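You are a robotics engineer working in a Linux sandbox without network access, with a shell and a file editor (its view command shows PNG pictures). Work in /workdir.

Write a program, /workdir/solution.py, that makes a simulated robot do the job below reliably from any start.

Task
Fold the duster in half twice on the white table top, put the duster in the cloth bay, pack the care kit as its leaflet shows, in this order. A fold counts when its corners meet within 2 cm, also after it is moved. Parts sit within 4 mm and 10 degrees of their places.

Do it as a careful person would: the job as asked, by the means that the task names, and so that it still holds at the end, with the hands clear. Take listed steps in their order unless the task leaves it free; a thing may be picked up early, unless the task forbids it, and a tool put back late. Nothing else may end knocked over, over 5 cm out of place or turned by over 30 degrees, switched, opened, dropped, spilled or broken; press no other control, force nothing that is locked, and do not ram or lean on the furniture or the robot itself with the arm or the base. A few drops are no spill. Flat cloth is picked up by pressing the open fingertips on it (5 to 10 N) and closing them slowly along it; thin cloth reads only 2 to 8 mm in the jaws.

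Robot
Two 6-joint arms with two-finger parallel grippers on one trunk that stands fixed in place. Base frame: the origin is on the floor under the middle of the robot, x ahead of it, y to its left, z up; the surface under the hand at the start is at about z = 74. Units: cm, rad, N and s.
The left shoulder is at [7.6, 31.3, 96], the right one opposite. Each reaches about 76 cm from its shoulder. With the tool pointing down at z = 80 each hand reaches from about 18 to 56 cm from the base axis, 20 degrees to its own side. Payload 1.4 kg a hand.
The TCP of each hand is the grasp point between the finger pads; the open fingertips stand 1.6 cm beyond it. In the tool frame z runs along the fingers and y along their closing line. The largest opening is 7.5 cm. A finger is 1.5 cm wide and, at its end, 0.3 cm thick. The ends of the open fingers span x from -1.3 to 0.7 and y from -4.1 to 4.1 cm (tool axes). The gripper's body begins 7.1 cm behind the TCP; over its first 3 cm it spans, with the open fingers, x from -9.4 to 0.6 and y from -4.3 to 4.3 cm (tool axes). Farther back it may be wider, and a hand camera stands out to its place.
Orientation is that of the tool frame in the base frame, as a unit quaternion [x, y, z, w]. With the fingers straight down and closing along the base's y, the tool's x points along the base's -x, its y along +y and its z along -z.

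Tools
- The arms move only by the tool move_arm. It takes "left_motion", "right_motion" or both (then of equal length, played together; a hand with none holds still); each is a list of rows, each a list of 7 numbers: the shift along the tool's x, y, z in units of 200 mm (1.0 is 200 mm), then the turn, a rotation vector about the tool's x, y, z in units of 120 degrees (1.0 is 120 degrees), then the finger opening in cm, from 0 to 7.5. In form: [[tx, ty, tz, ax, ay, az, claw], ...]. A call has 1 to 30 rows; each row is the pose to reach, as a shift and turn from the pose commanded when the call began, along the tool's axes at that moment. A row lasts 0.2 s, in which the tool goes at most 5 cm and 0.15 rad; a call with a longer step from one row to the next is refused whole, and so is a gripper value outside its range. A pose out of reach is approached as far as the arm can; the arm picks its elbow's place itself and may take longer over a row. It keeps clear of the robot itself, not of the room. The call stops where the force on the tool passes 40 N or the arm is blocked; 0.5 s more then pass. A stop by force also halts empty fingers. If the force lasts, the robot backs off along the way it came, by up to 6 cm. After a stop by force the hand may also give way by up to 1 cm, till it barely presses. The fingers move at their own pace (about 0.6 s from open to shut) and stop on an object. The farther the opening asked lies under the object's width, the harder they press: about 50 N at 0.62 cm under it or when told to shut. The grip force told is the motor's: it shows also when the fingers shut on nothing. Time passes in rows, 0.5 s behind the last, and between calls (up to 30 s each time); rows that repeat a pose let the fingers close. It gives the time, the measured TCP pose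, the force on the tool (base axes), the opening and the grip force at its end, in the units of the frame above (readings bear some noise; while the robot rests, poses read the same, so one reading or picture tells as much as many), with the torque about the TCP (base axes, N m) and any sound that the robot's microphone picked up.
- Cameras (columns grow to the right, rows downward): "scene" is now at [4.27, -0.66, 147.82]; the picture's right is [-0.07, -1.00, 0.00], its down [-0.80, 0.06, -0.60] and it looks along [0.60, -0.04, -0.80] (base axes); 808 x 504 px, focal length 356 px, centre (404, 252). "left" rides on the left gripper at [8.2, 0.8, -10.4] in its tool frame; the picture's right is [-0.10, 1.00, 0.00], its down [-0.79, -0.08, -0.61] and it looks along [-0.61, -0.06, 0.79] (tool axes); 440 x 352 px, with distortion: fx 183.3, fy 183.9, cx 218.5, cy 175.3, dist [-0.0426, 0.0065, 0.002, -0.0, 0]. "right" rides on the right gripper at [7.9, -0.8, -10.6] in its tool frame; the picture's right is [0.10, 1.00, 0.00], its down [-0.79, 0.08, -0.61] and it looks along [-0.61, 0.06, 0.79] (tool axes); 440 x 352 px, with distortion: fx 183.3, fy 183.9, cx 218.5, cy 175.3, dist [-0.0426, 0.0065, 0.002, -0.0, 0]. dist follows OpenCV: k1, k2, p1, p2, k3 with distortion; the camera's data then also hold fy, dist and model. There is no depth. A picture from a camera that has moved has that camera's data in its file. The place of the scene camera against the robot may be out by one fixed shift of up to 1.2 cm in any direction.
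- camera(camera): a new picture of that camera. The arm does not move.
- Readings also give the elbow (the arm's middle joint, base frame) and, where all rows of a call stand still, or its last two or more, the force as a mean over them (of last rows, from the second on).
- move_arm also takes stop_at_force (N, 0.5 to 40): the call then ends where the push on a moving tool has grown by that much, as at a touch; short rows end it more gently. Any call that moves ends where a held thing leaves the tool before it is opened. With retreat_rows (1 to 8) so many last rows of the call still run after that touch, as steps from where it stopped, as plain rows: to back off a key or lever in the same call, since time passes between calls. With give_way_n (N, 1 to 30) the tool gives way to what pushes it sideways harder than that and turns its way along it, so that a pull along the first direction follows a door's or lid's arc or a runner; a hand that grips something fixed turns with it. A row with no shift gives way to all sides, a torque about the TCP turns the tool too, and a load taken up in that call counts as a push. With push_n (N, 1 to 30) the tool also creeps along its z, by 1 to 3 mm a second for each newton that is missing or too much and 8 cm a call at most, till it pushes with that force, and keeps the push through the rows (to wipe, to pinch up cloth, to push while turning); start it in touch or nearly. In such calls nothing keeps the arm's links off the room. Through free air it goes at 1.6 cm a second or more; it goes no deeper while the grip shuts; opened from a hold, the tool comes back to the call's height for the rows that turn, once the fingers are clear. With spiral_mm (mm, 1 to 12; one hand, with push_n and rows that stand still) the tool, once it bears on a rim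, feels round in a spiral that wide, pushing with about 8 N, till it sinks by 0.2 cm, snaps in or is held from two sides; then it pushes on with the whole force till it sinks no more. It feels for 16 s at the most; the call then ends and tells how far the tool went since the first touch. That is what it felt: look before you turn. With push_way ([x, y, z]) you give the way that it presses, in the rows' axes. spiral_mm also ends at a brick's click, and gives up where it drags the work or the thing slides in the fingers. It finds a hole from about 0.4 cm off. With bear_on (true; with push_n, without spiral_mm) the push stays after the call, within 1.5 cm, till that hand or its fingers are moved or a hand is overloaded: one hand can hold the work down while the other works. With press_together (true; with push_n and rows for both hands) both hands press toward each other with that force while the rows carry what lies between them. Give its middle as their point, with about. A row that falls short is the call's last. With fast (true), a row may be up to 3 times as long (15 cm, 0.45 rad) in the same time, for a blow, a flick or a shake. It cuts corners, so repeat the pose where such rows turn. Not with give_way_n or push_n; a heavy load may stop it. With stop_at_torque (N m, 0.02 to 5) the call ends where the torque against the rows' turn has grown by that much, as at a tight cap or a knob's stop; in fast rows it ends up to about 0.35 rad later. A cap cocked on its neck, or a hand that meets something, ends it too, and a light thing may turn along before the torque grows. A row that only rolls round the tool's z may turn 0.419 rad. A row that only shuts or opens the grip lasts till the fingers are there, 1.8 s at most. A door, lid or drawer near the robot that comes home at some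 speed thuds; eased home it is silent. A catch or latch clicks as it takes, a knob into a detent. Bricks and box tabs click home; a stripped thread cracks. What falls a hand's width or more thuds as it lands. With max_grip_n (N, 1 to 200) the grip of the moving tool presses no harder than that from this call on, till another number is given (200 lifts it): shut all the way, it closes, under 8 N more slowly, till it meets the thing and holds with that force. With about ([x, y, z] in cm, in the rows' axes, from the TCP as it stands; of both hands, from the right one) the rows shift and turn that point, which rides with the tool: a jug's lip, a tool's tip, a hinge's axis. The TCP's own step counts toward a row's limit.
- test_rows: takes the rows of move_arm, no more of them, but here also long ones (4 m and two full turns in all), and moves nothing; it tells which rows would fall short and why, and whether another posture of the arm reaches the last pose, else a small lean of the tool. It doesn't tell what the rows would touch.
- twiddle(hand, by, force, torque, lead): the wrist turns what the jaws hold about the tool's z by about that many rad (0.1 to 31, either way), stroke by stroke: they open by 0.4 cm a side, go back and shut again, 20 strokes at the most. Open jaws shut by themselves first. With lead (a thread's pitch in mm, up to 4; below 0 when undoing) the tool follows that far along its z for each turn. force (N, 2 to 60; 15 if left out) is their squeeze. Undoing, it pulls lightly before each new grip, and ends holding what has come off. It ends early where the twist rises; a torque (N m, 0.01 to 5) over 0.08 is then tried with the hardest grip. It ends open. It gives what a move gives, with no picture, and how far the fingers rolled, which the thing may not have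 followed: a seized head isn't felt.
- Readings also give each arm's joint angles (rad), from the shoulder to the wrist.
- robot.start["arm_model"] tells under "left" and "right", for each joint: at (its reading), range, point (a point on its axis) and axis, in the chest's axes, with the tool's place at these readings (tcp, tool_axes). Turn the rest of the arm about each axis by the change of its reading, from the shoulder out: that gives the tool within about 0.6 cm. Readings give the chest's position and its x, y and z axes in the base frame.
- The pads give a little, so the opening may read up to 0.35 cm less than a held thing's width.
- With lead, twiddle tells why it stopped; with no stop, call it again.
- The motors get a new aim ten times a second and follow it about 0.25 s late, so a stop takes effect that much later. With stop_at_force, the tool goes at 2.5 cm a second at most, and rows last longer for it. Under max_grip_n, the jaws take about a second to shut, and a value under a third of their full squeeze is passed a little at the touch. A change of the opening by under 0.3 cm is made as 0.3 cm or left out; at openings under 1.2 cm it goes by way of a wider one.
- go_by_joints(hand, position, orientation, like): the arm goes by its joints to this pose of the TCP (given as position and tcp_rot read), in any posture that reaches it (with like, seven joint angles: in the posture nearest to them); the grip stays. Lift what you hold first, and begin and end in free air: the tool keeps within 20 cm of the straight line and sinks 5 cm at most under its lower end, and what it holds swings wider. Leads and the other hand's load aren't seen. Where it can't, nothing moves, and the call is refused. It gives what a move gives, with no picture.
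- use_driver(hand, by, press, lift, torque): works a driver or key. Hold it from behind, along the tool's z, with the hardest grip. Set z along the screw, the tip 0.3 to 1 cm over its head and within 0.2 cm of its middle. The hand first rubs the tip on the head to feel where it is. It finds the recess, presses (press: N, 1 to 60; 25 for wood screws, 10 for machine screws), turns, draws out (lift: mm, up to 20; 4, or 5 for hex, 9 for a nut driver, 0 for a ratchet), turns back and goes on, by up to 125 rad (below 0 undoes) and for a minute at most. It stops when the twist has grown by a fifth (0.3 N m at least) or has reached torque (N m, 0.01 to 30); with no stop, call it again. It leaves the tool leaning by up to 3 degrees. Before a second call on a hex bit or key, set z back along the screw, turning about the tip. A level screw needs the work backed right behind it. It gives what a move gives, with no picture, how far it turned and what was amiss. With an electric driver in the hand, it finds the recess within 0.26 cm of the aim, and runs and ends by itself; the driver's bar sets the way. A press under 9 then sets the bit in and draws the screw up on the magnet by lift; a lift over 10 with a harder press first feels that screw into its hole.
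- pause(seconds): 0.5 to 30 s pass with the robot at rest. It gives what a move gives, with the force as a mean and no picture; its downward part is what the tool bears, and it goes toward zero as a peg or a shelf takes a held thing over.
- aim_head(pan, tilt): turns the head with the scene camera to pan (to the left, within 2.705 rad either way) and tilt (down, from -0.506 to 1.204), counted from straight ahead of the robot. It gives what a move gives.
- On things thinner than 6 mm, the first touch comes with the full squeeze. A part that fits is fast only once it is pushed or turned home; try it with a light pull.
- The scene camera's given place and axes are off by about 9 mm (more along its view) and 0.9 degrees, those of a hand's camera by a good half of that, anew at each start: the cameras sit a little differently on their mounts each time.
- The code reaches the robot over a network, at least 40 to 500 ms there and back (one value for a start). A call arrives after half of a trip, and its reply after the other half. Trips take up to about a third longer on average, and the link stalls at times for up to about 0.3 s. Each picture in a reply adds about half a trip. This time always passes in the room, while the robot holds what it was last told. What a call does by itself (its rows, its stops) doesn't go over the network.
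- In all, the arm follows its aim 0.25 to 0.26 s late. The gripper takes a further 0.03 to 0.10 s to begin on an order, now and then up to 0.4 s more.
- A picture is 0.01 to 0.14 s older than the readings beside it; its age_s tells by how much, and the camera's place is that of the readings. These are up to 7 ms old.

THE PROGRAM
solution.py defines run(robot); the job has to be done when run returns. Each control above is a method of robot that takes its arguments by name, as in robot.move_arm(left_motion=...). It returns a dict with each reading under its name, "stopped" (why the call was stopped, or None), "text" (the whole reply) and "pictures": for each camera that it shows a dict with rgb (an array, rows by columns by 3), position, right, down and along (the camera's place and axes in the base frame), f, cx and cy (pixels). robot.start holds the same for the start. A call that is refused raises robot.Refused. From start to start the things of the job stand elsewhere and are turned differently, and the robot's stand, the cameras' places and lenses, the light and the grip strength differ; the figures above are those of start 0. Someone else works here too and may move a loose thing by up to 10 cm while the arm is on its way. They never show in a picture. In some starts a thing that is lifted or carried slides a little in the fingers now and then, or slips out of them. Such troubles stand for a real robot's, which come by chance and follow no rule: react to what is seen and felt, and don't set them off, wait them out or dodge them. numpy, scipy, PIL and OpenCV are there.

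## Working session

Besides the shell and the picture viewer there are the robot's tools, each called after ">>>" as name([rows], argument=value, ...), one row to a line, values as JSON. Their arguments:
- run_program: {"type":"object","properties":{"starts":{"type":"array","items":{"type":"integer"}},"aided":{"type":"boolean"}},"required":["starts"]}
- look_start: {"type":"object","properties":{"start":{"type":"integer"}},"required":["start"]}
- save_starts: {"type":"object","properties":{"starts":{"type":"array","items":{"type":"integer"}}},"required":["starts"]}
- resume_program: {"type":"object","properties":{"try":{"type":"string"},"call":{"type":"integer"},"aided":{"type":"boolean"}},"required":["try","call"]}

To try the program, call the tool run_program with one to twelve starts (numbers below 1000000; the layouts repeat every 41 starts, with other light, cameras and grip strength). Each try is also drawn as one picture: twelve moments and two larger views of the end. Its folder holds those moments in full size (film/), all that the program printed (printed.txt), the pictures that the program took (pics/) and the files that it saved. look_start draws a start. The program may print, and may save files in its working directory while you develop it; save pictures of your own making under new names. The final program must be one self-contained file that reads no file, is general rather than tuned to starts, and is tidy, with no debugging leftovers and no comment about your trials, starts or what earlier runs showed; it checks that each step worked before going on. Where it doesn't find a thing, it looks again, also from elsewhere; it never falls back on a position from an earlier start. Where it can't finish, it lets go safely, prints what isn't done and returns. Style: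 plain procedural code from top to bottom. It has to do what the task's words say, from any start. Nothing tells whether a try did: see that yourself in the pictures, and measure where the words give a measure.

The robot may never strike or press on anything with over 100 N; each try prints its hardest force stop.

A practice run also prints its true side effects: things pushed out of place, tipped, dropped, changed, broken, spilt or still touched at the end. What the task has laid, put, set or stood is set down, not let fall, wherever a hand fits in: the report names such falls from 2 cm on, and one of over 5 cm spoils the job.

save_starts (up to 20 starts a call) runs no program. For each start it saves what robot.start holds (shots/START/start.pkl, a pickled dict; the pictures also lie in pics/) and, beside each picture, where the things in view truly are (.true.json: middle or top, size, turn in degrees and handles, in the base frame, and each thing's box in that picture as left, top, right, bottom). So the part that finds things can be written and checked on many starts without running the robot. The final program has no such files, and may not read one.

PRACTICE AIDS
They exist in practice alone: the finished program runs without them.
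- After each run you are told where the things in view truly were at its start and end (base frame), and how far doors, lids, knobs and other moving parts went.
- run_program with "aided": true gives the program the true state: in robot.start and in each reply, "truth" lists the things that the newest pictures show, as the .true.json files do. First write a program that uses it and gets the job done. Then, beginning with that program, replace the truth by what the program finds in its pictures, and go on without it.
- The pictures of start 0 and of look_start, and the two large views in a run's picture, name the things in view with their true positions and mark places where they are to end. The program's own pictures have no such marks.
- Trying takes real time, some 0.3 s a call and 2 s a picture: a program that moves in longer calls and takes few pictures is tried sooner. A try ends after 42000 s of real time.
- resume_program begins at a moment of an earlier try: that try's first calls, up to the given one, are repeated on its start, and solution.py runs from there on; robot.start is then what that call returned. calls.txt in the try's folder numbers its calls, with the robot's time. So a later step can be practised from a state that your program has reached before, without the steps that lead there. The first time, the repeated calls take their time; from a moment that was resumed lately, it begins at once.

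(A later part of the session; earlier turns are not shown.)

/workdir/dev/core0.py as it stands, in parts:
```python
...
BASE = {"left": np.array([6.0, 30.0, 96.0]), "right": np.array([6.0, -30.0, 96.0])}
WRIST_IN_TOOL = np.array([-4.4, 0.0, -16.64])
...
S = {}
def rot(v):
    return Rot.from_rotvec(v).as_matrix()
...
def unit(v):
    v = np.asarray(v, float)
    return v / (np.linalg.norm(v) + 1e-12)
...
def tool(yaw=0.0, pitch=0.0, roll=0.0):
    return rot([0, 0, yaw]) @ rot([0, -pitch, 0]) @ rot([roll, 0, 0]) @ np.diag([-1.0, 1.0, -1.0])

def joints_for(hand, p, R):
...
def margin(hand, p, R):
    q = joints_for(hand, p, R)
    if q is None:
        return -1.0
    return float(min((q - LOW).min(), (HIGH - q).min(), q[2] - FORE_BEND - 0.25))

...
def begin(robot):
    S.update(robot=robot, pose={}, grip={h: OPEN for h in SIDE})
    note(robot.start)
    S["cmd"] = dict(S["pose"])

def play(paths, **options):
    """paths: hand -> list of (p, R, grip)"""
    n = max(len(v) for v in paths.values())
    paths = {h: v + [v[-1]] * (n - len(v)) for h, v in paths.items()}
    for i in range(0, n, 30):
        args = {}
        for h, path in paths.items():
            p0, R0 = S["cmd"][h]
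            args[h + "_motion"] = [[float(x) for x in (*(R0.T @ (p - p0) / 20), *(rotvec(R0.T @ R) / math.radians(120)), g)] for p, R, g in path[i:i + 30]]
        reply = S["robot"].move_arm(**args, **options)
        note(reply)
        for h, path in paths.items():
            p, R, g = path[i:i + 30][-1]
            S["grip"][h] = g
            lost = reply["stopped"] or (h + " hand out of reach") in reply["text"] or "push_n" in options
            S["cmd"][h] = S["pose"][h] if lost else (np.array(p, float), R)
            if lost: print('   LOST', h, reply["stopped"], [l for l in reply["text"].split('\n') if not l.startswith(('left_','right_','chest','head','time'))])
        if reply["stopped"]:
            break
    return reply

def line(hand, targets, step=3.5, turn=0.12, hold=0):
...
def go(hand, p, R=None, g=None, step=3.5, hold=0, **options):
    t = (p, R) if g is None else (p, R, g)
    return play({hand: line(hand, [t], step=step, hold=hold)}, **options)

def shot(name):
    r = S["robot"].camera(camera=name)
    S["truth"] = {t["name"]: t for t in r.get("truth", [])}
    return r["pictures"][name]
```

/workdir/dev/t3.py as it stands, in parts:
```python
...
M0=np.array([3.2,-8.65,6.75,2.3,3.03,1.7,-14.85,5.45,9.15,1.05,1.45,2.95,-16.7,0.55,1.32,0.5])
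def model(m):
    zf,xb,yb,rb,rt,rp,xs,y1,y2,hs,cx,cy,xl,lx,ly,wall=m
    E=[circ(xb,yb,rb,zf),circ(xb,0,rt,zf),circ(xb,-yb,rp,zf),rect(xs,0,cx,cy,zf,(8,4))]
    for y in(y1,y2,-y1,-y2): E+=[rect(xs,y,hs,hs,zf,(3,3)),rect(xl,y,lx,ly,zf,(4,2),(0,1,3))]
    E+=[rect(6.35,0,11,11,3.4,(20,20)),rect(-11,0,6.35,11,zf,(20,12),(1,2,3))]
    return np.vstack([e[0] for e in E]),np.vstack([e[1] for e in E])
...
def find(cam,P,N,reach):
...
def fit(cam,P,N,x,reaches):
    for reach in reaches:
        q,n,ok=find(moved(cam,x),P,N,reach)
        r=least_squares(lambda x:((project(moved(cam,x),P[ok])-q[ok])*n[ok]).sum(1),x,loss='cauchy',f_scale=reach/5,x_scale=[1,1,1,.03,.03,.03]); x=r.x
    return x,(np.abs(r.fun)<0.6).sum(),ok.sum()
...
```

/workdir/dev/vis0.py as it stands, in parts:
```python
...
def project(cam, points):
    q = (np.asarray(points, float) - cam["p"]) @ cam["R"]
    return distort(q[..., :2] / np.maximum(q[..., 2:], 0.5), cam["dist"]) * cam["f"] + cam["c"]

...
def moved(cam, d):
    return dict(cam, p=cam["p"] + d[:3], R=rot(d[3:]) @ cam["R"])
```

```bash
cd /workdir/dev; cat > t4.py <<'E'
from t3 import *
from scipy.sparse import lil_matrix
V=pickle.load(open('/tmp/V.pkl','rb'))
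V=[v for v in V if v['i'] not in (8,9)]
m=M0.copy(); m[0]=2.6
for it in range(4):
    P,N=model(m)
    for v in V:
        v['x'],g,n=fit(v['cam'],P+v['c'],N,v['x'],(4,3,2))
        v['obs']=find(moved(v['cam'],v['x']),P+v['c'],N,2.5)
    def res(z):
        P,N=model(z[:len(m)]); out=[]
        for k,v in enumerate(V):
            q,n,ok=v['obs']; x=z[len(m)+6*k:][:6]
            out.append(((project(moved(v['cam'],x),P[ok]+v['c'])-q[ok])*n[ok]).sum(1))
        return np.concatenate(out)
    z=np.r_[m,np.concatenate([v['x'] for v in V])]
    for j in range(4):
        r=res(z); J=np.zeros((len(r),len(z)))
        for a in range(len(m)):
            d=z.copy(); d[a]+=1e-4; J[:,a]=(res(d)-r)/1e-4
        for a in range(6):
            d=z.copy(); d[len(m)+a::6]+=1e-5; col=(res(d)-r)/1e-5; o=0
            for k,v in enumerate(V):
                n=v['obs'][2].sum(); J[o:o+n,len(m)+6*k+a]=col[o:o+n]; o+=n
        w=1/(1+(r/0.4)**2); z-=np.linalg.solve(J.T@(J*w[:,None])+1e-3*np.eye(len(z)),J.T@(w*r))
    m=z[:len(m)]
    for k,v in enumerate(V): v['x']=z[len(m)+6*k:][:6]
    print(dict(zip(names,m.round(3).tolist())),np.median(abs(r)),(abs(r)<.6).mean())
for v in V:
    l=v['l']; p=np.array(l['last']['right_position']); x=v['x']; cam=v['cam']
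    print(v['s'],v['i'],x[:3],np.degrees(x[3:]),'tcp',cam['p']+x[:3]+rot(x[3:])@(p-cam['p'])-p, np.array(l['last']['right_joint angles'])[[0,1,3,4,5,6]])
pickle.dump(V,open('/tmp/V2.pkl','wb'))
ims=[]
for v in (V[2],V[8]):
    im=cv2.resize(v['cam']['rgb'][:220,:,::-1],None,fx=3.5,fy=3.5,interpolation=cv2.INTER_CUBIC)
    for u in project(moved(v['cam'],v['x']),model(m)[0]+v['c']): cv2.circle(im,tuple(((u+.5)*3.5-.5).round().astype(int).tolist()),1,(255,0,255),-1)
    ims.append(im)
cv2.imwrite('/tmp/m.png',np.vstack(ims))
E
time python3 t4.py
```

```text
{'zf': 2.962, 'xb': -8.663, 'yb': 6.804, 'rb': 2.309, 'rt': 3.01, 'rp': 1.711, 'xs': -14.886, 'y1': 5.443, 'y2': 9.138, 'hs': 1.019, 'cx': 1.43, 'cy': 2.957, 'xl': -15.098, 'lx': -1.057, 'ly': 1.324, 'wall': 0.5} 0.14942795536393616 0.9033161385408991
{'zf': 3.089, 'xb': -8.692, 'yb': 6.804, 'rb': 2.307, 'rt': 3.007, 'rp': 1.71, 'xs': -14.912, 'y1': 5.44, 'y2': 9.134, 'hs': 1.015, 'cx': 1.426, 'cy': 2.962, 'xl': -11.461, 'lx': -4.716, 'ly': 1.051, 'wall': 0.5} 0.12686245334117607 0.9037565521258009
{'zf': 3.206, 'xb': -8.727, 'yb': 6.804, 'rb': 2.307, 'rt': 3.007, 'rp': 1.71, 'xs': -14.948, 'y1': 5.439, 'y2': 9.133, 'hs': 1.015, 'cx': 1.425, 'cy': 2.965, 'xl': -3.251, 'lx': -12.962, 'ly': 0.954, 'wall': 0.5} 0.12661659387679775 0.8915784896361791
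{'zf': 3.277, 'xb': -8.746, 'yb': 6.804, 'rb': 2.308, 'rt': 3.007, 'rp': 1.71, 'xs': -14.969, 'y1': 5.438, 'y2': 9.131, 'hs': 1.015, 'cx': 1.425, 'cy': 2.966, 'xl': -7.624, 'lx': -8.608, 'ly': 0.913, 'wall': 0.5} 0.12605447753666996 0.8886021505376344
0 0 [-0.26 -0.    0.77] [2.96 0.24 0.53] tcp [-0.31  0.62  0.79] [-0.11  0.49  1.45  1.2   1.58 -0.11]
0 1 [-0.15 -0.09  0.75] [3.14 0.62 0.54] tcp [-0.27  0.57  0.72] [-0.11  0.55  1.59  0.99  1.58 -0.11]
0 2 [-0.07  0.11  0.64] [3.43 0.38 0.46] tcp [-0.15  0.81  0.65] [-0.26  0.48  1.8   0.87  1.58 -0.26]
0 3 [ 0.06 -0.19  0.84] [2.73 1.33 0.35] tcp [-0.2   0.37  0.71] [0.01 0.44 1.86 0.84 1.58 0.01]
0 4 [-0.14 -0.34  0.17] [4.12 0.98 0.76] tcp [-0.4   0.48  0.52] [-0.04  0.31  1.96  0.88  1.57 -0.74]
0 5 [0.05 0.32 1.02] [2.51 0.21 0.65] tcp [0.05 0.87 0.81] [-0.22  0.34  1.92  0.89  1.58  0.47]
0 6 [-0.02 -0.46 -0.23] [3.93 1.93 0.47] tcp [-0.44  0.24  0.37] [-0.07  0.13  2.19  0.83  1.58 -1.64]
0 7 [1.48 0.52 0.97] [1.51 3.86 0.56] tcp [0.83 0.8  0.73] [-0.24  0.15  2.16  0.83  1.58  1.31]
0 10 [-0.08 -0.09  0.87] [ 3.24 -0.09 -0.39] tcp [-0.05  0.56  0.93] [-0.12  0.61  1.42  1.37  1.6  -0.11]
0 11 [-0.83 -0.41  0.78] [ 3.35 -1.56 -0.07] tcp [-0.56  0.14  1.27] [-0.11  0.5   1.55  1.13  1.23 -0.12]
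0 12 [-0.24  0.11  0.6 ] [3.29 0.85 0.88] tcp [-0.35  0.83  0.33] [-0.12  0.48  1.58  1.04  1.92 -0.13]
0 14 [-0.22 -0.02  0.75] [3.15 0.47 0.53] tcp [-0.32  0.64  0.75] [-0.11  0.52  1.42  1.22  1.57 -0.11]
0 15 [-0.03 -0.37  1.01] [1.75 1.42 0.42] tcp [-0.31  0.01  0.84] [0.33 0.58 1.31 1.25 1.57 0.33]
0 16 [-0.24  0.05  0.77] [2.93 0.31 0.49] tcp [-0.31  0.67  0.78] [-0.11  0.51  1.43  1.21  1.57 -0.11]
1 0 [-0.28  0.14  1.27] [-0.87  0.61 -1.04] tcp [-0.38 -0.17  1.18] [-0.23  0.52  1.39  1.23  1.58 -0.24]
1 1 [-0.13  0.21  1.3 ] [-0.87  1.03 -0.96] tcp [-0.31 -0.09  1.15] [-0.24  0.58  1.53  1.03  1.58 -0.24]
1 2 [-0.05  0.22  1.19] [-0.32  1.18 -1.03] tcp [-0.26  0.02  1.02] [-0.39  0.55  1.7   0.91  1.58 -0.39]
1 3 [-0.03 -0.01  1.26] [-1.04  1.26 -1.14] tcp [-0.26 -0.36  1.08] [-0.13  0.46  1.83  0.86  1.57 -0.13]
1 4 [-0.04 -0.13  1.13] [-0.16  0.6  -0.92] tcp [-0.06 -0.25  1.06] [-0.2   0.34  1.92  0.88  1.57 -0.89]
1 5 [-0.3   0.42  1.08] [-0.61  0.93 -0.85] tcp [-0.54  0.21  1.02] [-0.36  0.38  1.86  0.9   1.57  0.33]
1 6 [0.27 0.06 1.  ] [-0.15  1.03 -0.93] tcp [0.21 0.05 0.99] [-0.26  0.15  2.16  0.84  1.57 -1.82]
1 7 [-0.06  0.63  0.87] [-0.44  1.57 -0.91] tcp [-0.48  0.54  0.91] [-0.41  0.21  2.09  0.85  1.57  1.15]
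1 10 [-0.07  0.03  1.29] [-1.09  0.12 -0.91] tcp [-0.09 -0.28  1.27] [-0.24  0.63  1.38  1.38  1.63 -0.23]
1 11 [-0.9  -0.4   1.08] [-0.63 -0.37 -1.08] tcp [-0.75 -0.66  1.08] [-0.23  0.55  1.49  1.2   1.24 -0.24]
1 12 [-0.91  0.5   1.17] [-0.72 -1.18 -1.06] tcp [-0.76  0.22  1.37] [-0.25  0.5   1.57  0.99  1.9  -0.26]
1 13 [-0.28  0.03  1.26] [-0.78  0.69 -1.22] tcp [-0.4  -0.28  1.16] [-0.23  0.53  1.38  1.22  1.58 -0.24]
1 14 [-0.22 -0.14  1.21] [-1.74  0.32 -1.14] tcp [-0.27 -0.62  1.15] [0.21 0.53 1.4  1.22 1.57 0.21]
1 15 [-0.26  0.2   1.28] [-0.91  0.67 -1.1 ] tcp [-0.37 -0.12  1.18] [-0.23  0.54  1.37  1.23  1.58 -0.23]
5 0 [-0.65 -0.29  0.79] [ 1.   -0.61  0.72] tcp [-0.54 -0.    0.89] [-0.35  0.59  1.29  1.26  1.58 -0.35]
5 1 [-0.53 -0.22  0.77] [ 1.05 -0.26  0.68] tcp [-0.49  0.07  0.82] [-0.35  0.64  1.45  1.05  1.58 -0.35]
5 2 [-0.46 -0.21  0.65] [ 1.24 -0.39  0.68] tcp [-0.4   0.11  0.72] [-0.5   0.61  1.59  0.94  1.58 -0.5 ]
5 3 [-0.45 -0.34  0.83] [0.98 0.06 0.5 ] tcp [-0.47 -0.09  0.83] [-0.26  0.49  1.79  0.87  1.57 -0.26]
5 4 [-0.34 -0.56  0.55] [ 1.65 -0.35  0.79] tcp [-0.36 -0.18  0.76] [-0.34  0.38  1.87  0.9   1.57 -1.03]
5 6 [ 0.03 -0.38  0.66] [ 0.99 -0.08  0.69] tcp [-0.05 -0.21  0.8 ] [-0.42  0.21  2.09  0.85  1.57 -1.99]
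5 7 [-0.43  0.33  0.93] [ 0.74 -0.71  0.76] tcp [-0.19  0.48  0.84] [-0.56  0.29  1.99  0.87  1.57  1.  ]
5 10 [-0.56 -0.35  0.72] [ 1.11 -1.08  0.31] tcp [-0.33 -0.09  0.83] [-0.36  0.7   1.26  1.42  1.66 -0.34]
5 11 [-1.2  -0.57  0.5 ] [ 1.09 -2.51  0.69] tcp [-0.84 -0.29  0.94] [-0.36  0.62  1.38  1.28  1.25 -0.37]
5 12 [-0.6  -0.03  0.75] [ 1.35 -0.21  0.72] tcp [-0.53  0.31  0.72] [-0.36  0.55  1.48  0.98  1.89 -0.38]
5 13 [-0.75 -0.38  0.77] [ 0.99 -0.7   0.47] tcp [-0.63 -0.13  0.88] [-0.35  0.6   1.28  1.26  1.58 -0.36]
5 14 [-0.63 -0.36  0.96] [ 0.69 -0.35  0.58] tcp [-0.58 -0.15  1.02] [0.09 0.5  1.44 1.21 1.57 0.09]
5 15 [-0.66 -0.29  0.78] [ 1.   -0.61  0.66] tcp [-0.56 -0.01  0.88] [-0.35  0.6   1.28  1.26  1.58 -0.35]
real	0m3.551s
user	0m4.754s
sys	0m0.191s
```

View /tmp/m.png

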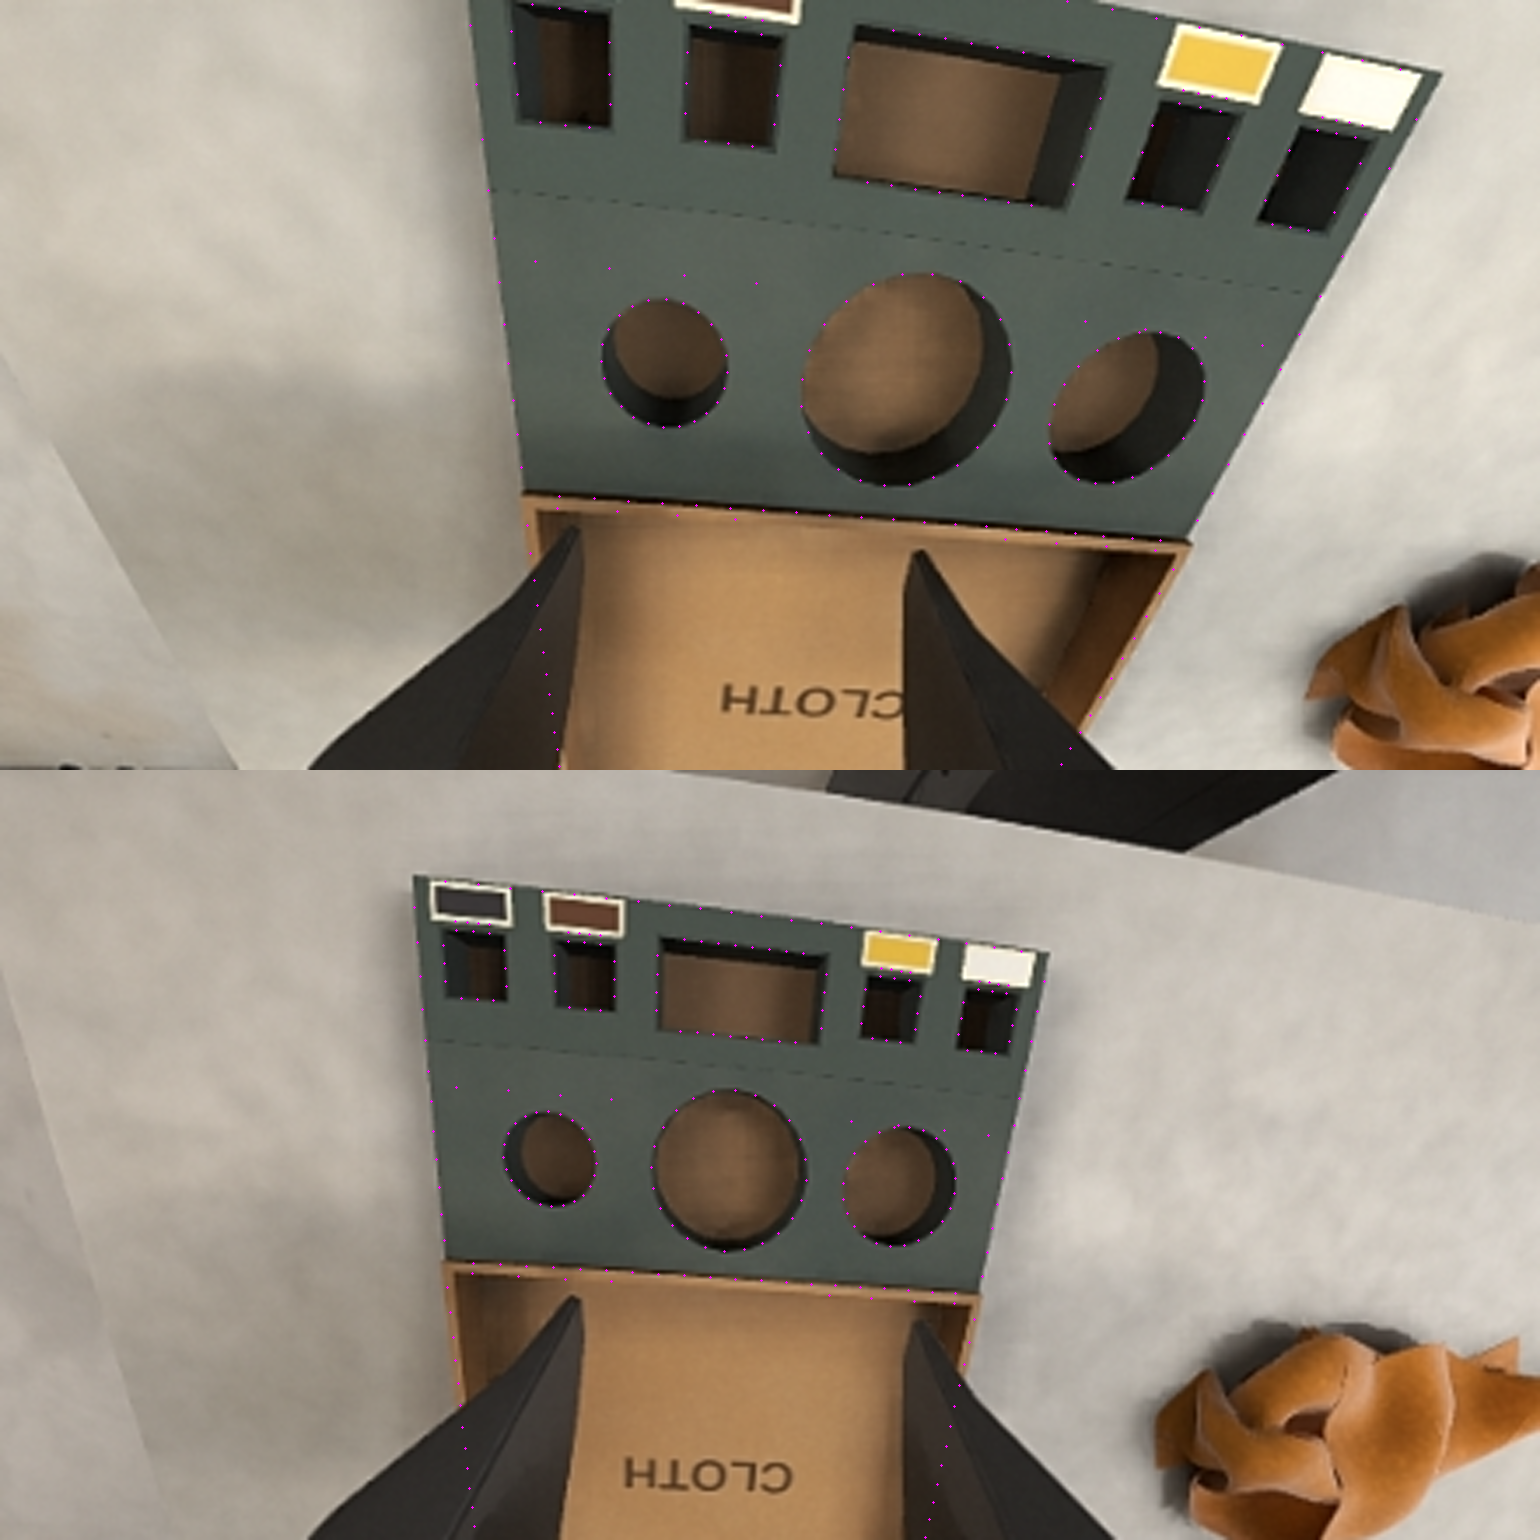

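```bash
cd /workdir/dev; cat > dbg0.py <<'E'
import pickle, builtins
_LOGF=open('log.txt','w')
def print(*a):
    builtins.print(*a,file=_LOGF); _LOGF.flush()
np.set_printoptions(suppress=True,precision=2,linewidth=200)
d=math.radians
_N=[0]
def snap(name='scene',tag=''):
    c=shot(name); _N[0]+=1
    cv2.imwrite(f's{_N[0]:03d}_{name}_{tag}.png',(c['rgb'][:,:,::-1] if name=='scene' else c['rgb'][::-1,::-1,::-1]))
    t=S['truth'].get('duster')
    print('snap',_N[0],name,tag,t and (t['own_corners'],t['lies_open'],t['top_z']))
    return c
def corners():
    return np.array(S['truth']['duster']['own_corners'])
def st(h,tag=''):
    l=S['last']; print(tag,h,'t',l['time'],'p',l[h+'_position'],'F',l[h+'_ft_force'],'gap',l[h+'_finger_gap'],l[h+'_gripper_force'],l['stopped'])
E
cat > e2.py <<'E'
def pinch(h,xy,R,w=3.5):
    go(h,[*xy,88],R,w); go(h,[*xy,77.5]); st(h,'above')
    go(h,[*xy,74.5],step=0.5,stop_at_force=5); st(h,'touch')
    p,R=S['cmd'][h]
    play({h:[(p,R,w)]*3+[(p,R,g) for g in np.linspace(w,0,10)]+[(p,R,0)]*3},push_n=7); st(h,'pinch'); print(S['last']['text'].split('\n')[16:])
def run(robot):
    begin(robot)
    S['truth']={t['name']:t for t in robot.start['truth']}
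    C=corners()
    play({'right':line('right',[([25,-45,97],tool(d(-30)))])})
    robot.aim_head(pan=-0.1,tilt=1.0)
    snap()
    c=C[3][:2]+unit(np.array(S['truth']['duster']['centre'][:2])-C[3][:2])*1.5
    pinch('left',c,tool(d(-70)))
    snap('left','pinched')
    go('left',[*c,85]); st('left'); snap(); snap('left')
    go('left',[38,-8,100],tool(d(-60),d(20))); st('left'); snap()
    go('left',[38,-8,120],tool(d(-50),d(70))); st('left'); snap()
    go('left',[38,-8,125],tool(d(-50),d(90))); st('left'); snap()
    go('right',[25,-30,110],tool(d(55),d(60))); snap('right')
E
cat core0.py dbg0.py e2.py > ../solution.py
cat > show.py <<'E'
import sys,glob,cv2,numpy as np,os
run=sys.argv[1]; 
if not os.path.isdir(run): run=sorted(glob.glob(f'/workdir/runs/*_start{run}*'))[-1]
fs=sorted(glob.glob(run+'/s[0-9]*.png')+glob.glob(run+'/s[0-9]*.jpg'))
if len(sys.argv)>2 and sys.argv[2]!='all':
    sel=[]
    for a in sys.argv[2].split(','):
        sel+=range(int(a.split('-')[0]),int(a.split('-')[-1])+1)
    fs=[f for f in fs if int(os.path.basename(f)[1:4]) in sel]
H=int(sys.argv[3]) if len(sys.argv)>3 else 352
rows=[];cur=[];W=1760
for f in fs:
    im=cv2.imread(f); im=cv2.resize(im,(im.shape[1]*H//im.shape[0],H),interpolation=cv2.INTER_AREA if H<im.shape[0] else cv2.INTER_CUBIC)
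    cv2.putText(im,os.path.basename(f)[1:-4],(4,16),0,0.55,(0,0,255),2)
    if sum(c.shape[1] for c in cur)+im.shape[1]>W and cur: rows.append(cur);cur=[]
    cur.append(im)
rows.append(cur)
rows=[np.hstack(r) for r in rows]; W=max(r.shape[1] for r in rows)
cv2.imwrite('/tmp/m.png',np.vstack([np.pad(r,((0,0),(0,W-r.shape[1]),(0,0))) for r in rows])); print(run,len(fs))
E
```

```text
(no output)
```

>>> run_program(starts=[5], aided=true)

```text
start 5: the program ran to its end; ended at 33 s after 19 calls; force stops 0; side effects: ck cloth is still touched; picture: runs/006_start5/film.png
truly, at the start (base frame, cm): duster middle [45.0, -14.4, 76.0], its own corners [[39.8, -17.1, 74.1], [48.6, -24.8, 74.1], [41.0, -18.5, 78.3], [42.2, -1.1, 74.1]], 21% lying open; white table top top [56.0, -12.0, 74.0], turned -90.0 degrees; cloth bay top [49.5, -44.5, 74.4], turned -90.0 degrees; worktop oil bottle middle [34.1, 28.6, 79.6], turned 174.0 degrees; green beeswax tin middle [67.2, 16.9, 76.3], turned 47.0 degrees; touch up pot middle [44.4, 13.7, 76.9], turned -108.0 degrees; cork block middle [65.6, 33.7, 77.7], turned 153.0 degrees; brown filler stick middle [40.1, 34.7, 77.0], turned 42.0 degrees; white filler stick middle [31.9, 22.8, 77.0], turned -10.0 degrees; black filler stick middle [41.8, 21.8, 77.0], turned 137.0 degrees; yellow filler stick middle [38.3, 16.8, 77.0], turned 135.0 degrees; folded shorts middle [41.0, 68.8, 76.4], turned -89.0 degrees; folded shorts middle [40.4, 67.9, 74.8], turned -91.0 degrees; care kit caddy middle [43.1, -44.5, 75.7], turned -90.0 degrees
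truly, at the end (base frame, cm): duster middle [41.1, -10.4, 108.8], its own corners [[41.7, -11.1, 99.3], [45.0, -15.6, 91.6], [40.0, -7.6, 102.6], [41.6, -9.3, 118.9]], 15% lying open; white table top top [56.0, -12.0, 74.0], turned -90.0 degrees; cloth bay top [49.5, -44.5, 74.4], turned -90.0 degrees; worktop oil bottle middle [34.1, 28.6, 79.6], turned 174.0 degrees; green beeswax tin middle [67.2, 16.9, 76.3], turned 47.0 degrees; touch up pot middle [44.4, 13.7, 76.9], turned -108.0 degrees; cork block middle [65.6, 33.7, 77.7], turned 153.0 degrees; brown filler stick middle [40.1, 34.7, 77.0], turned 42.0 degrees; white filler stick middle [31.9, 22.8, 77.0], turned -10.0 degrees; black filler stick middle [41.8, 21.8, 77.0], turned 137.0 degrees; yellow filler stick middle [38.3, 16.8, 77.0], turned 135.0 degrees; care kit caddy middle [43.1, -44.5, 75.7], turned -90.0 degrees
```

```bash
cd /workdir; python3 dev/show.py 5; cat $(ls -d runs/*_start5 | tail -1)/log.txt
```

```text
/workdir/runs/006_start5 8
snap 1 scene  ([[39.8, -17.1, 74.1], [48.6, -24.8, 74.1], [41.0, -18.5, 78.3], [42.2, -1.1, 74.1]], 0.21, 80.3)
   LOST left None ['left hand out of reach, approached as far as the arm can: row 15 (row 15: joint 4 at its end (1 is at the shoulder); short by 2.9 cm and 0.07 rad)', "left joints allow a turn about the tool's z of: [1.571, -0.175]"]
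above left t 9.7 p [42.27, -2.26, 77.3] F [-3.8, 3.2, 0.4] gap 3.5 0.2 None
   LOST left stopped in row 6 (left hand): the force on the tool changed by as much as was asked; the commanded pose now lies on the row's line, as far along as the tool got ["left joints allow a turn about the tool's z of: [1.571, -2.443]", "stopped in row 6 (left hand): the force on the tool changed by as much as was asked; the commanded pose now lies on the row's line, as far along as the tool got"]
touch left t 11.8 p [42.53, -2.51, 75.88] F [-2.6, 4.2, 1.1] gap 3.5 0.2 stopped in row 6 (left hand): the force on the tool changed by as much as was asked; the commanded pose now lies on the row's line, as far along as the tool got
   LOST left None ["left joints allow a turn about the tool's z of: [1.571, -2.443]"]
pinch left t 20.5 p [42.63, -2.48, 75.81] F [0.6, -0.3, 7.5] gap 0.22 13.8 None
['right_gripper_force: 0.1', 'right_joint angles: [-0.641, 0.045, 0.0, 1.819, 1.279, 1.576, -0.117]', 'right_elbow: [8.59, -31.9, 122.4]', "left joints allow a turn about the tool's z of: [1.571, -2.443]", 'chest position: [-0.01, 0.01, 96.01]', 'chest axes: [[1.0, 0.0, 0.0001], [0.0, 1.0, 0.0], [-0.0001, 0.0, 1.0]]', 'head pan, tilt: [-0.099, 0.998]']
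snap 2 left pinched ([[39.7, -16.9, 74.1], [48.4, -24.6, 74.1], [40.8, -17.2, 77.7], [41.5, -1.0, 74.0]], 0.21, 80.0)
 left t 22.2 p [42.39, -2.27, 82.01] F [-0.4, 0.0, 0.0] gap 0.22 13.5 None
snap 3 scene  ([[39.7, -17.0, 74.1], [48.4, -24.6, 74.1], [40.8, -17.1, 78.0], [40.8, -0.6, 77.1]], 0.21, 81.7)
snap 4 left  ([[39.7, -17.0, 74.1], [48.4, -24.6, 74.1], [40.8, -17.1, 78.0], [40.8, -0.6, 77.2]], 0.21, 81.7)
 left t 24.6 p [38.36, -7.85, 97.05] F [0.4, 0.5, -0.2] gap 0.22 13.3 None
snap 5 scene  ([[34.3, -15.5, 74.1], [47.8, -22.4, 74.1], [41.4, 2.4, 77.9], [38.0, -7.3, 91.7]], 0.18, 97.1)
 left t 27.4 p [38.76, -7.76, 117.03] F [2.1, -2.2, 2.6] gap 0.22 13.0 None
snap 6 scene  ([[40.6, -10.3, 94.3], [40.4, -17.1, 86.1], [41.3, -7.9, 96.7], [40.6, -8.9, 113.2]], 0.15, 118.9)
 left t 29.1 p [38.84, -8.02, 121.99] F [1.9, -1.4, 1.8] gap 0.22 12.9 None
snap 7 scene  ([[41.7, -10.7, 99.3], [45.2, -15.3, 91.6], [39.8, -7.6, 102.7], [41.6, -9.3, 118.9]], 0.15, 124.3)
   LOST right None ['right hand out of reach, approached as far as the arm can: row 12 (row 12: joint 4 at its end (1 is at the shoulder); short by 0.4 cm and 0.035 rad)', "right joints allow a turn about the tool's z of: [1.571, -0.349]"]
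snap 8 right  ([[41.8, -11.2, 99.3], [45.0, -15.6, 91.6], [40.1, -7.5, 102.6], [41.6, -9.3, 118.9]], 0.15, 124.2)
```

View /tmp/m.png

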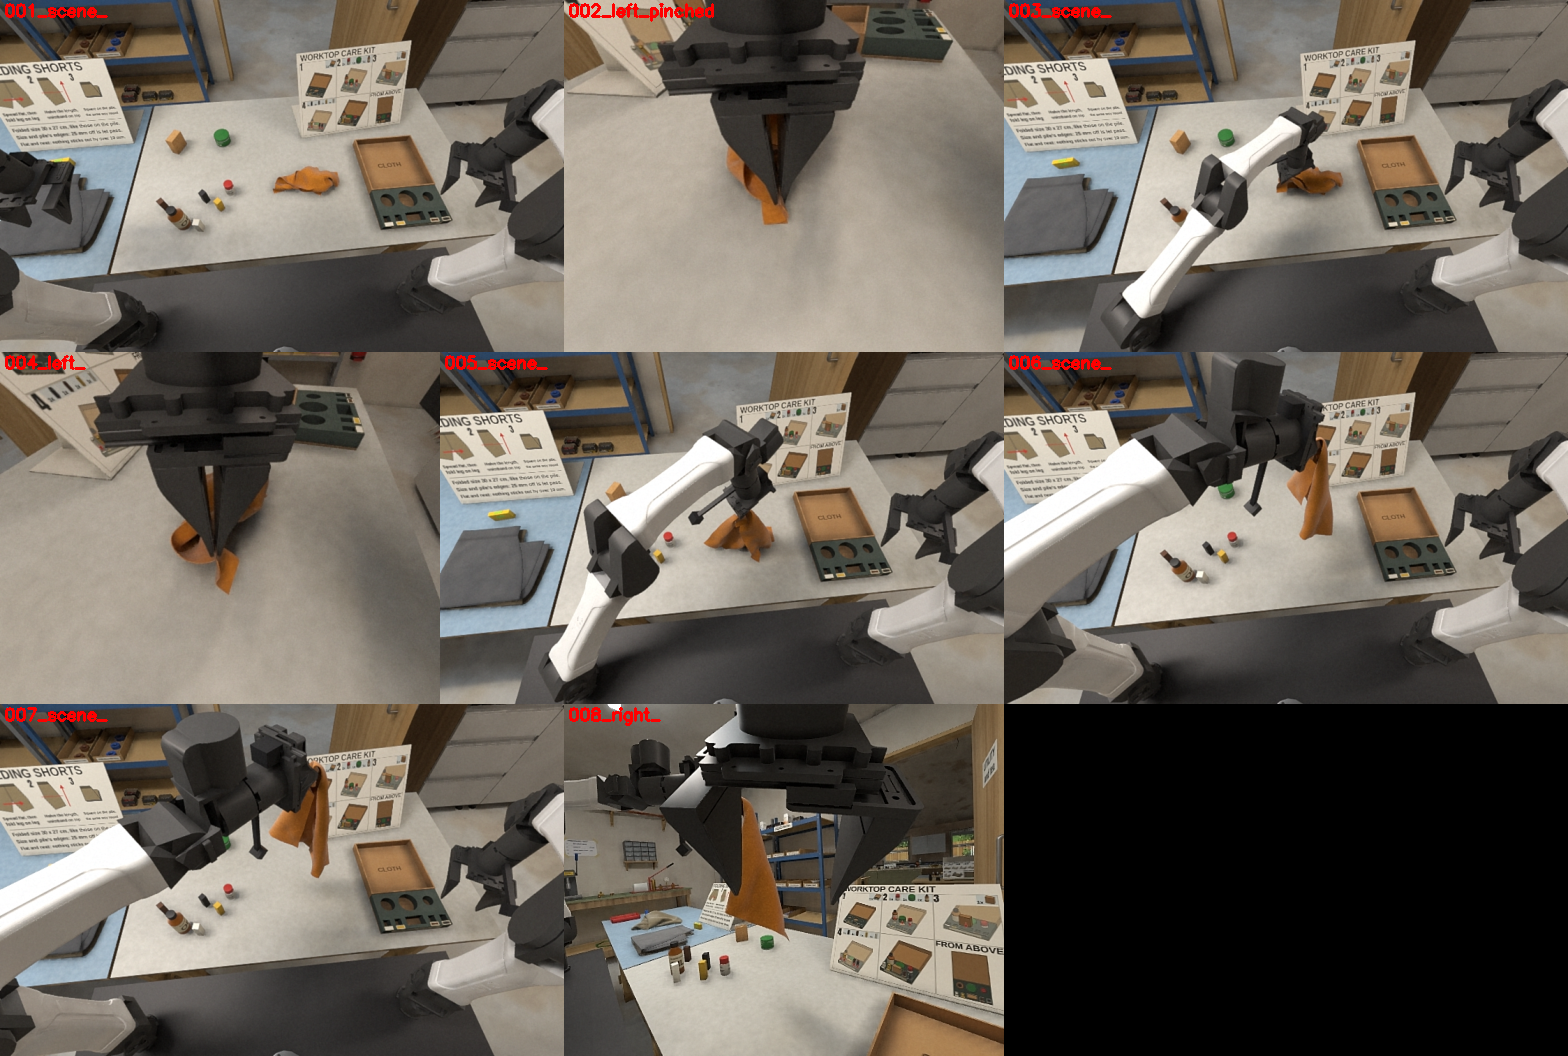

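```bash
cd /workdir/dev; python3 - <<'E'
s=open('core0.py').read()
s=s.replace('''            if lost: print('   LOST', h, reply["stopped"], [l for l in reply["text"].split('\\n') if not l.startswith(('left_','right_','chest','head','time'))])
''','''            if (h + " hand out of reach") in reply["text"]: print('   SHORT', [l for l in reply["text"].split('\\n') if 'out of reach' in l])
''')
s+='''
def sync(hand):
    S["cmd"][hand] = S["pose"][hand]

def wrist_pose(hand, p, aim, q5, q6):
    local = rot([0, aim - math.pi, 0]) @ rot([q5, 0, 0]) @ np.diag([-1.0, 1.0, -1.0]) @ rot([0, 0, q6])
    d = np.asarray(p, float) - BASE[hand]
    across = -(local @ WRIST_IN_TOOL)[1]
    psi = math.atan2(d[1], d[0]) - math.asin(np.clip(across / max(math.hypot(d[0], d[1]), 1e-6), -1, 1))
    return rot([0, 0, psi]) @ local

def wrist_angles(hand, p, R):
    w = np.asarray(p, float) + R @ WRIST_IN_TOOL - BASE[hand]
    local = rot([0, 0, -math.atan2(w[1], w[0])]) @ R
    z = local[:, 2]
    link = unit([z[0], 0, z[2]])
    x0 = np.cross([0, 1, 0], link)
    return np.array([math.atan2(link[0], link[2]) % (2 * math.pi), math.asin(np.clip(z[1], -1, 1)),
                     math.atan2(np.cross(x0, local[:, 0]) @ z, x0 @ local[:, 0])])

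def swing(hand, targets, step=4.0):
    p0, R0 = S["cmd"][hand]
    g = S["grip"][hand]
    a0 = wrist_angles(hand, p0, R0)
    way = []
    for t in targets:
        p = np.asarray(t[0], float)
        a = a0 if t[1] is None else wrist_angles(hand, p, t[1])
        g = t[2] if len(t) > 2 else g
        n = max(1, math.ceil(max(np.linalg.norm(p - p0) / step, np.abs(a - a0).max() / 0.12)))
        for k in range(1, n + 1):
            pk, ak = p0 + (p - p0) * k / n, a0 + (a - a0) * k / n
            for lean in np.arange(0, 1.5, 0.02):
                Rk = wrist_pose(hand, pk, ak[0] - lean, ak[1], ak[2])
                if margin(hand, pk, Rk) > 0.03:
                    break
            else:
                Rk = wrist_pose(hand, pk, *ak)
            way.append((pk, Rk, g))
        p0, a0 = p, a
    return line(hand, way, step=4.8, turn=0.145)

def fly(hand, p, R=None, g=None, **options):
    return play({hand: swing(hand, [(p, R) if g is None else (p, R, g)])}, **options)
'''
open('core0.py','w').write(s)
E
cat > t_ik.py <<'E'
from core0 import *
rng=np.random.default_rng(0)
for k in range(5):
    p=np.array([35,0,90.])+rng.normal(0,5,3); R=tool(*rng.normal(0,.4,3))
    a=wrist_angles('left',p,R); print(a.round(2),joints_for('left',p,R).round(2),np.abs(wrist_pose('left',p,*a)-R).max())
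E
python3 t_ik.py
cat > e2.py <<'E'
def pinch(hs,w=3.5):
    play({h:swing(h,[([*xy,88],R,w),([*xy,77.5],R)]) for h,(xy,R) in hs.items()})
    for h,(xy,R) in hs.items():
        go(h,[*xy,74.5],step=0.5,stop_at_force=4); st(h,'touch')
        p,R=S['cmd'][h]
        play({h:[(p,R,w)]*3+[(p,R,g) for g in np.linspace(w,0,10)]+[(p,R,0)]*3},push_n=6); st(h,'pinch')
        go(h,p+[0,0,4]); sync(h); st(h,'up')
def run(robot):
    begin(robot)
    S['truth']={t['name']:t for t in robot.start['truth']}
    C=corners()
    fly('right',[25,-45,97],tool(d(-30)))
    robot.aim_head(pan=-0.1,tilt=1.0)
    c=C[3][:2]+unit(np.array(S['truth']['duster']['centre'][:2])-C[3][:2])*0.5
    pinch({'left':(c,tool(d(-70)))},3)
    snap('left','pinched')
    fly('left',[45,-15,112],tool(d(-50),d(60))); st('left'); snap()
    play({'left':swing('left',[([46,-18,106],tool(d(-50),d(50))),([43,-13,96],tool(d(-50),d(35))),([36,-4,85],tool(d(-50),d(30))),([28,5,78],tool(d(-50),d(20)))],step=2.5)}); snap(); snap('left')
    go('left',None,None,4,hold=3); go('left',[25,8,90]); snap('left')
    fly('left',[25,40,97],tool(d(30))); snap()
E
cat core0.py dbg0.py e2.py > ../solution.py
```

```text
Traceback (most recent call last):
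  File "/workdir/dev/t_ik.py", line 5, in <module>
    a=wrist_angles('left',p,R); print(a.round(2),joints_for('left',p,R).round(2),np.abs(wrist_pose('left',p,*a)-R).max())
                                                 ^^^^^^^^^^^^^^^^^^^^^^^^^^^^
AttributeError: 'NoneType' object has no attribute 'round'
```

>>> run_program(starts=[5], aided=true)

```text
start 5: the program ran to its end; ended at 31 s after 17 calls; force stops 0; side effects: none; picture: runs/007_start5/film.png
truly, at the start (base frame, cm): duster middle [45.0, -14.4, 76.0], its own corners [[39.8, -17.1, 74.1], [48.6, -24.8, 74.1], [41.0, -18.5, 78.3], [42.2, -1.1, 74.1]], 21% lying open; white table top top [56.0, -12.0, 74.0], turned -90.0 degrees; cloth bay top [49.5, -44.5, 74.4], turned -90.0 degrees; worktop oil bottle middle [34.1, 28.6, 79.6], turned 174.0 degrees; green beeswax tin middle [67.2, 16.9, 76.3], turned 47.0 degrees; touch up pot middle [44.4, 13.7, 76.9], turned -108.0 degrees; cork block middle [65.6, 33.7, 77.7], turned 153.0 degrees; brown filler stick middle [40.1, 34.7, 77.0], turned 42.0 degrees; white filler stick middle [31.9, 22.8, 77.0], turned -10.0 degrees; black filler stick middle [41.8, 21.8, 77.0], turned 137.0 degrees; yellow filler stick middle [38.3, 16.8, 77.0], turned 135.0 degrees; folded shorts middle [41.0, 68.8, 76.4], turned -89.0 degrees; folded shorts middle [40.4, 67.9, 74.8], turned -91.0 degrees; care kit caddy middle [43.1, -44.5, 75.7], turned -90.0 degrees
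truly, at the end (base frame, cm): duster middle [40.2, -9.4, 75.9], its own corners [[36.6, -11.5, 74.1], [51.2, -18.1, 74.1], [46.8, -9.3, 74.1], [27.2, 3.6, 74.1]], 32% lying open; white table top top [56.0, -12.0, 74.0], turned -90.0 degrees; cloth bay top [49.5, -44.5, 74.4], turned -90.0 degrees; worktop oil bottle middle [34.1, 28.6, 79.6], turned 174.0 degrees; green beeswax tin middle [67.2, 16.9, 76.3], turned 47.0 degrees; touch up pot middle [44.4, 13.7, 76.9], turned -108.0 degrees; cork block middle [65.6, 33.7, 77.7], turned 153.0 degrees; brown filler stick middle [40.1, 34.7, 77.0], turned 42.0 degrees; white filler stick middle [31.9, 22.8, 77.0], turned -10.0 degrees; black filler stick middle [41.8, 21.8, 77.0], turned 137.0 degrees; yellow filler stick middle [38.3, 16.8, 77.0], turned 135.0 degrees; care kit caddy middle [43.1, -44.5, 75.7], turned -90.0 degrees; folded shorts middle [41.0, 68.8, 76.4], turned -89.0 degrees; folded shorts middle [40.4, 67.9, 74.8], turned -91.0 degrees
```

```bash
cd /workdir; python3 dev/show.py 5; cat $(ls -d runs/*_start5 | tail -1)/log.txt | cut -c1-200
```

```text
/workdir/runs/007_start5 6
touch left t 10.0 p [42.3, -1.49, 75.88] F [-2.7, 4.3, 0.6] gap 3.01 0.1 stopped in row 6 (left hand): the force on the tool changed by as much as was asked; the commanded pose now lies on the row's l
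pinch left t 12.9 p [42.56, -1.5, 76.0] F [0.6, -1.3, 0.3] gap 1.18 1.1 stopped in row 9 (left hand): the held thing left the tool; the commanded pose is now the measured one
up left t 14.1 p [42.13, -1.21, 78.79] F [-1.3, 2.4, -0.6] gap 0.17 54.6 None
snap 1 left pinched ([[39.7, -17.1, 74.1], [48.6, -24.7, 74.1], [41.0, -17.8, 77.9], [41.9, -0.8, 77.1]], 0.22, 80.1)
 left t 17.2 p [44.73, -14.73, 112.68] F [2.1, -2.6, 0.9] gap 0.17 54.4 None
snap 2 scene  ([[44.7, -17.9, 87.7], [48.9, -21.6, 78.8], [52.4, -11.7, 90.8], [44.9, -15.9, 111.4]], 0.14, 113.5)
snap 3 scene  ([[36.6, -11.5, 74.1], [51.2, -18.1, 74.1], [46.8, -9.1, 74.1], [28.1, 4.4, 76.9]], 0.3, 80.0)
snap 4 left  ([[36.6, -11.5, 74.1], [51.2, -18.1, 74.1], [46.8, -9.1, 74.1], [28.1, 4.4, 76.9]], 0.3, 80.0)
snap 5 left  ([[36.6, -11.5, 74.1], [51.2, -18.1, 74.1], [46.8, -9.3, 74.1], [27.2, 3.6, 74.1]], 0.32, 79.8)
snap 6 scene  ([[36.6, -11.5, 74.1], [51.2, -18.1, 74.1], [46.8, -9.3, 74.1], [27.2, 3.6, 74.1]], 0.32, 79.8)
```

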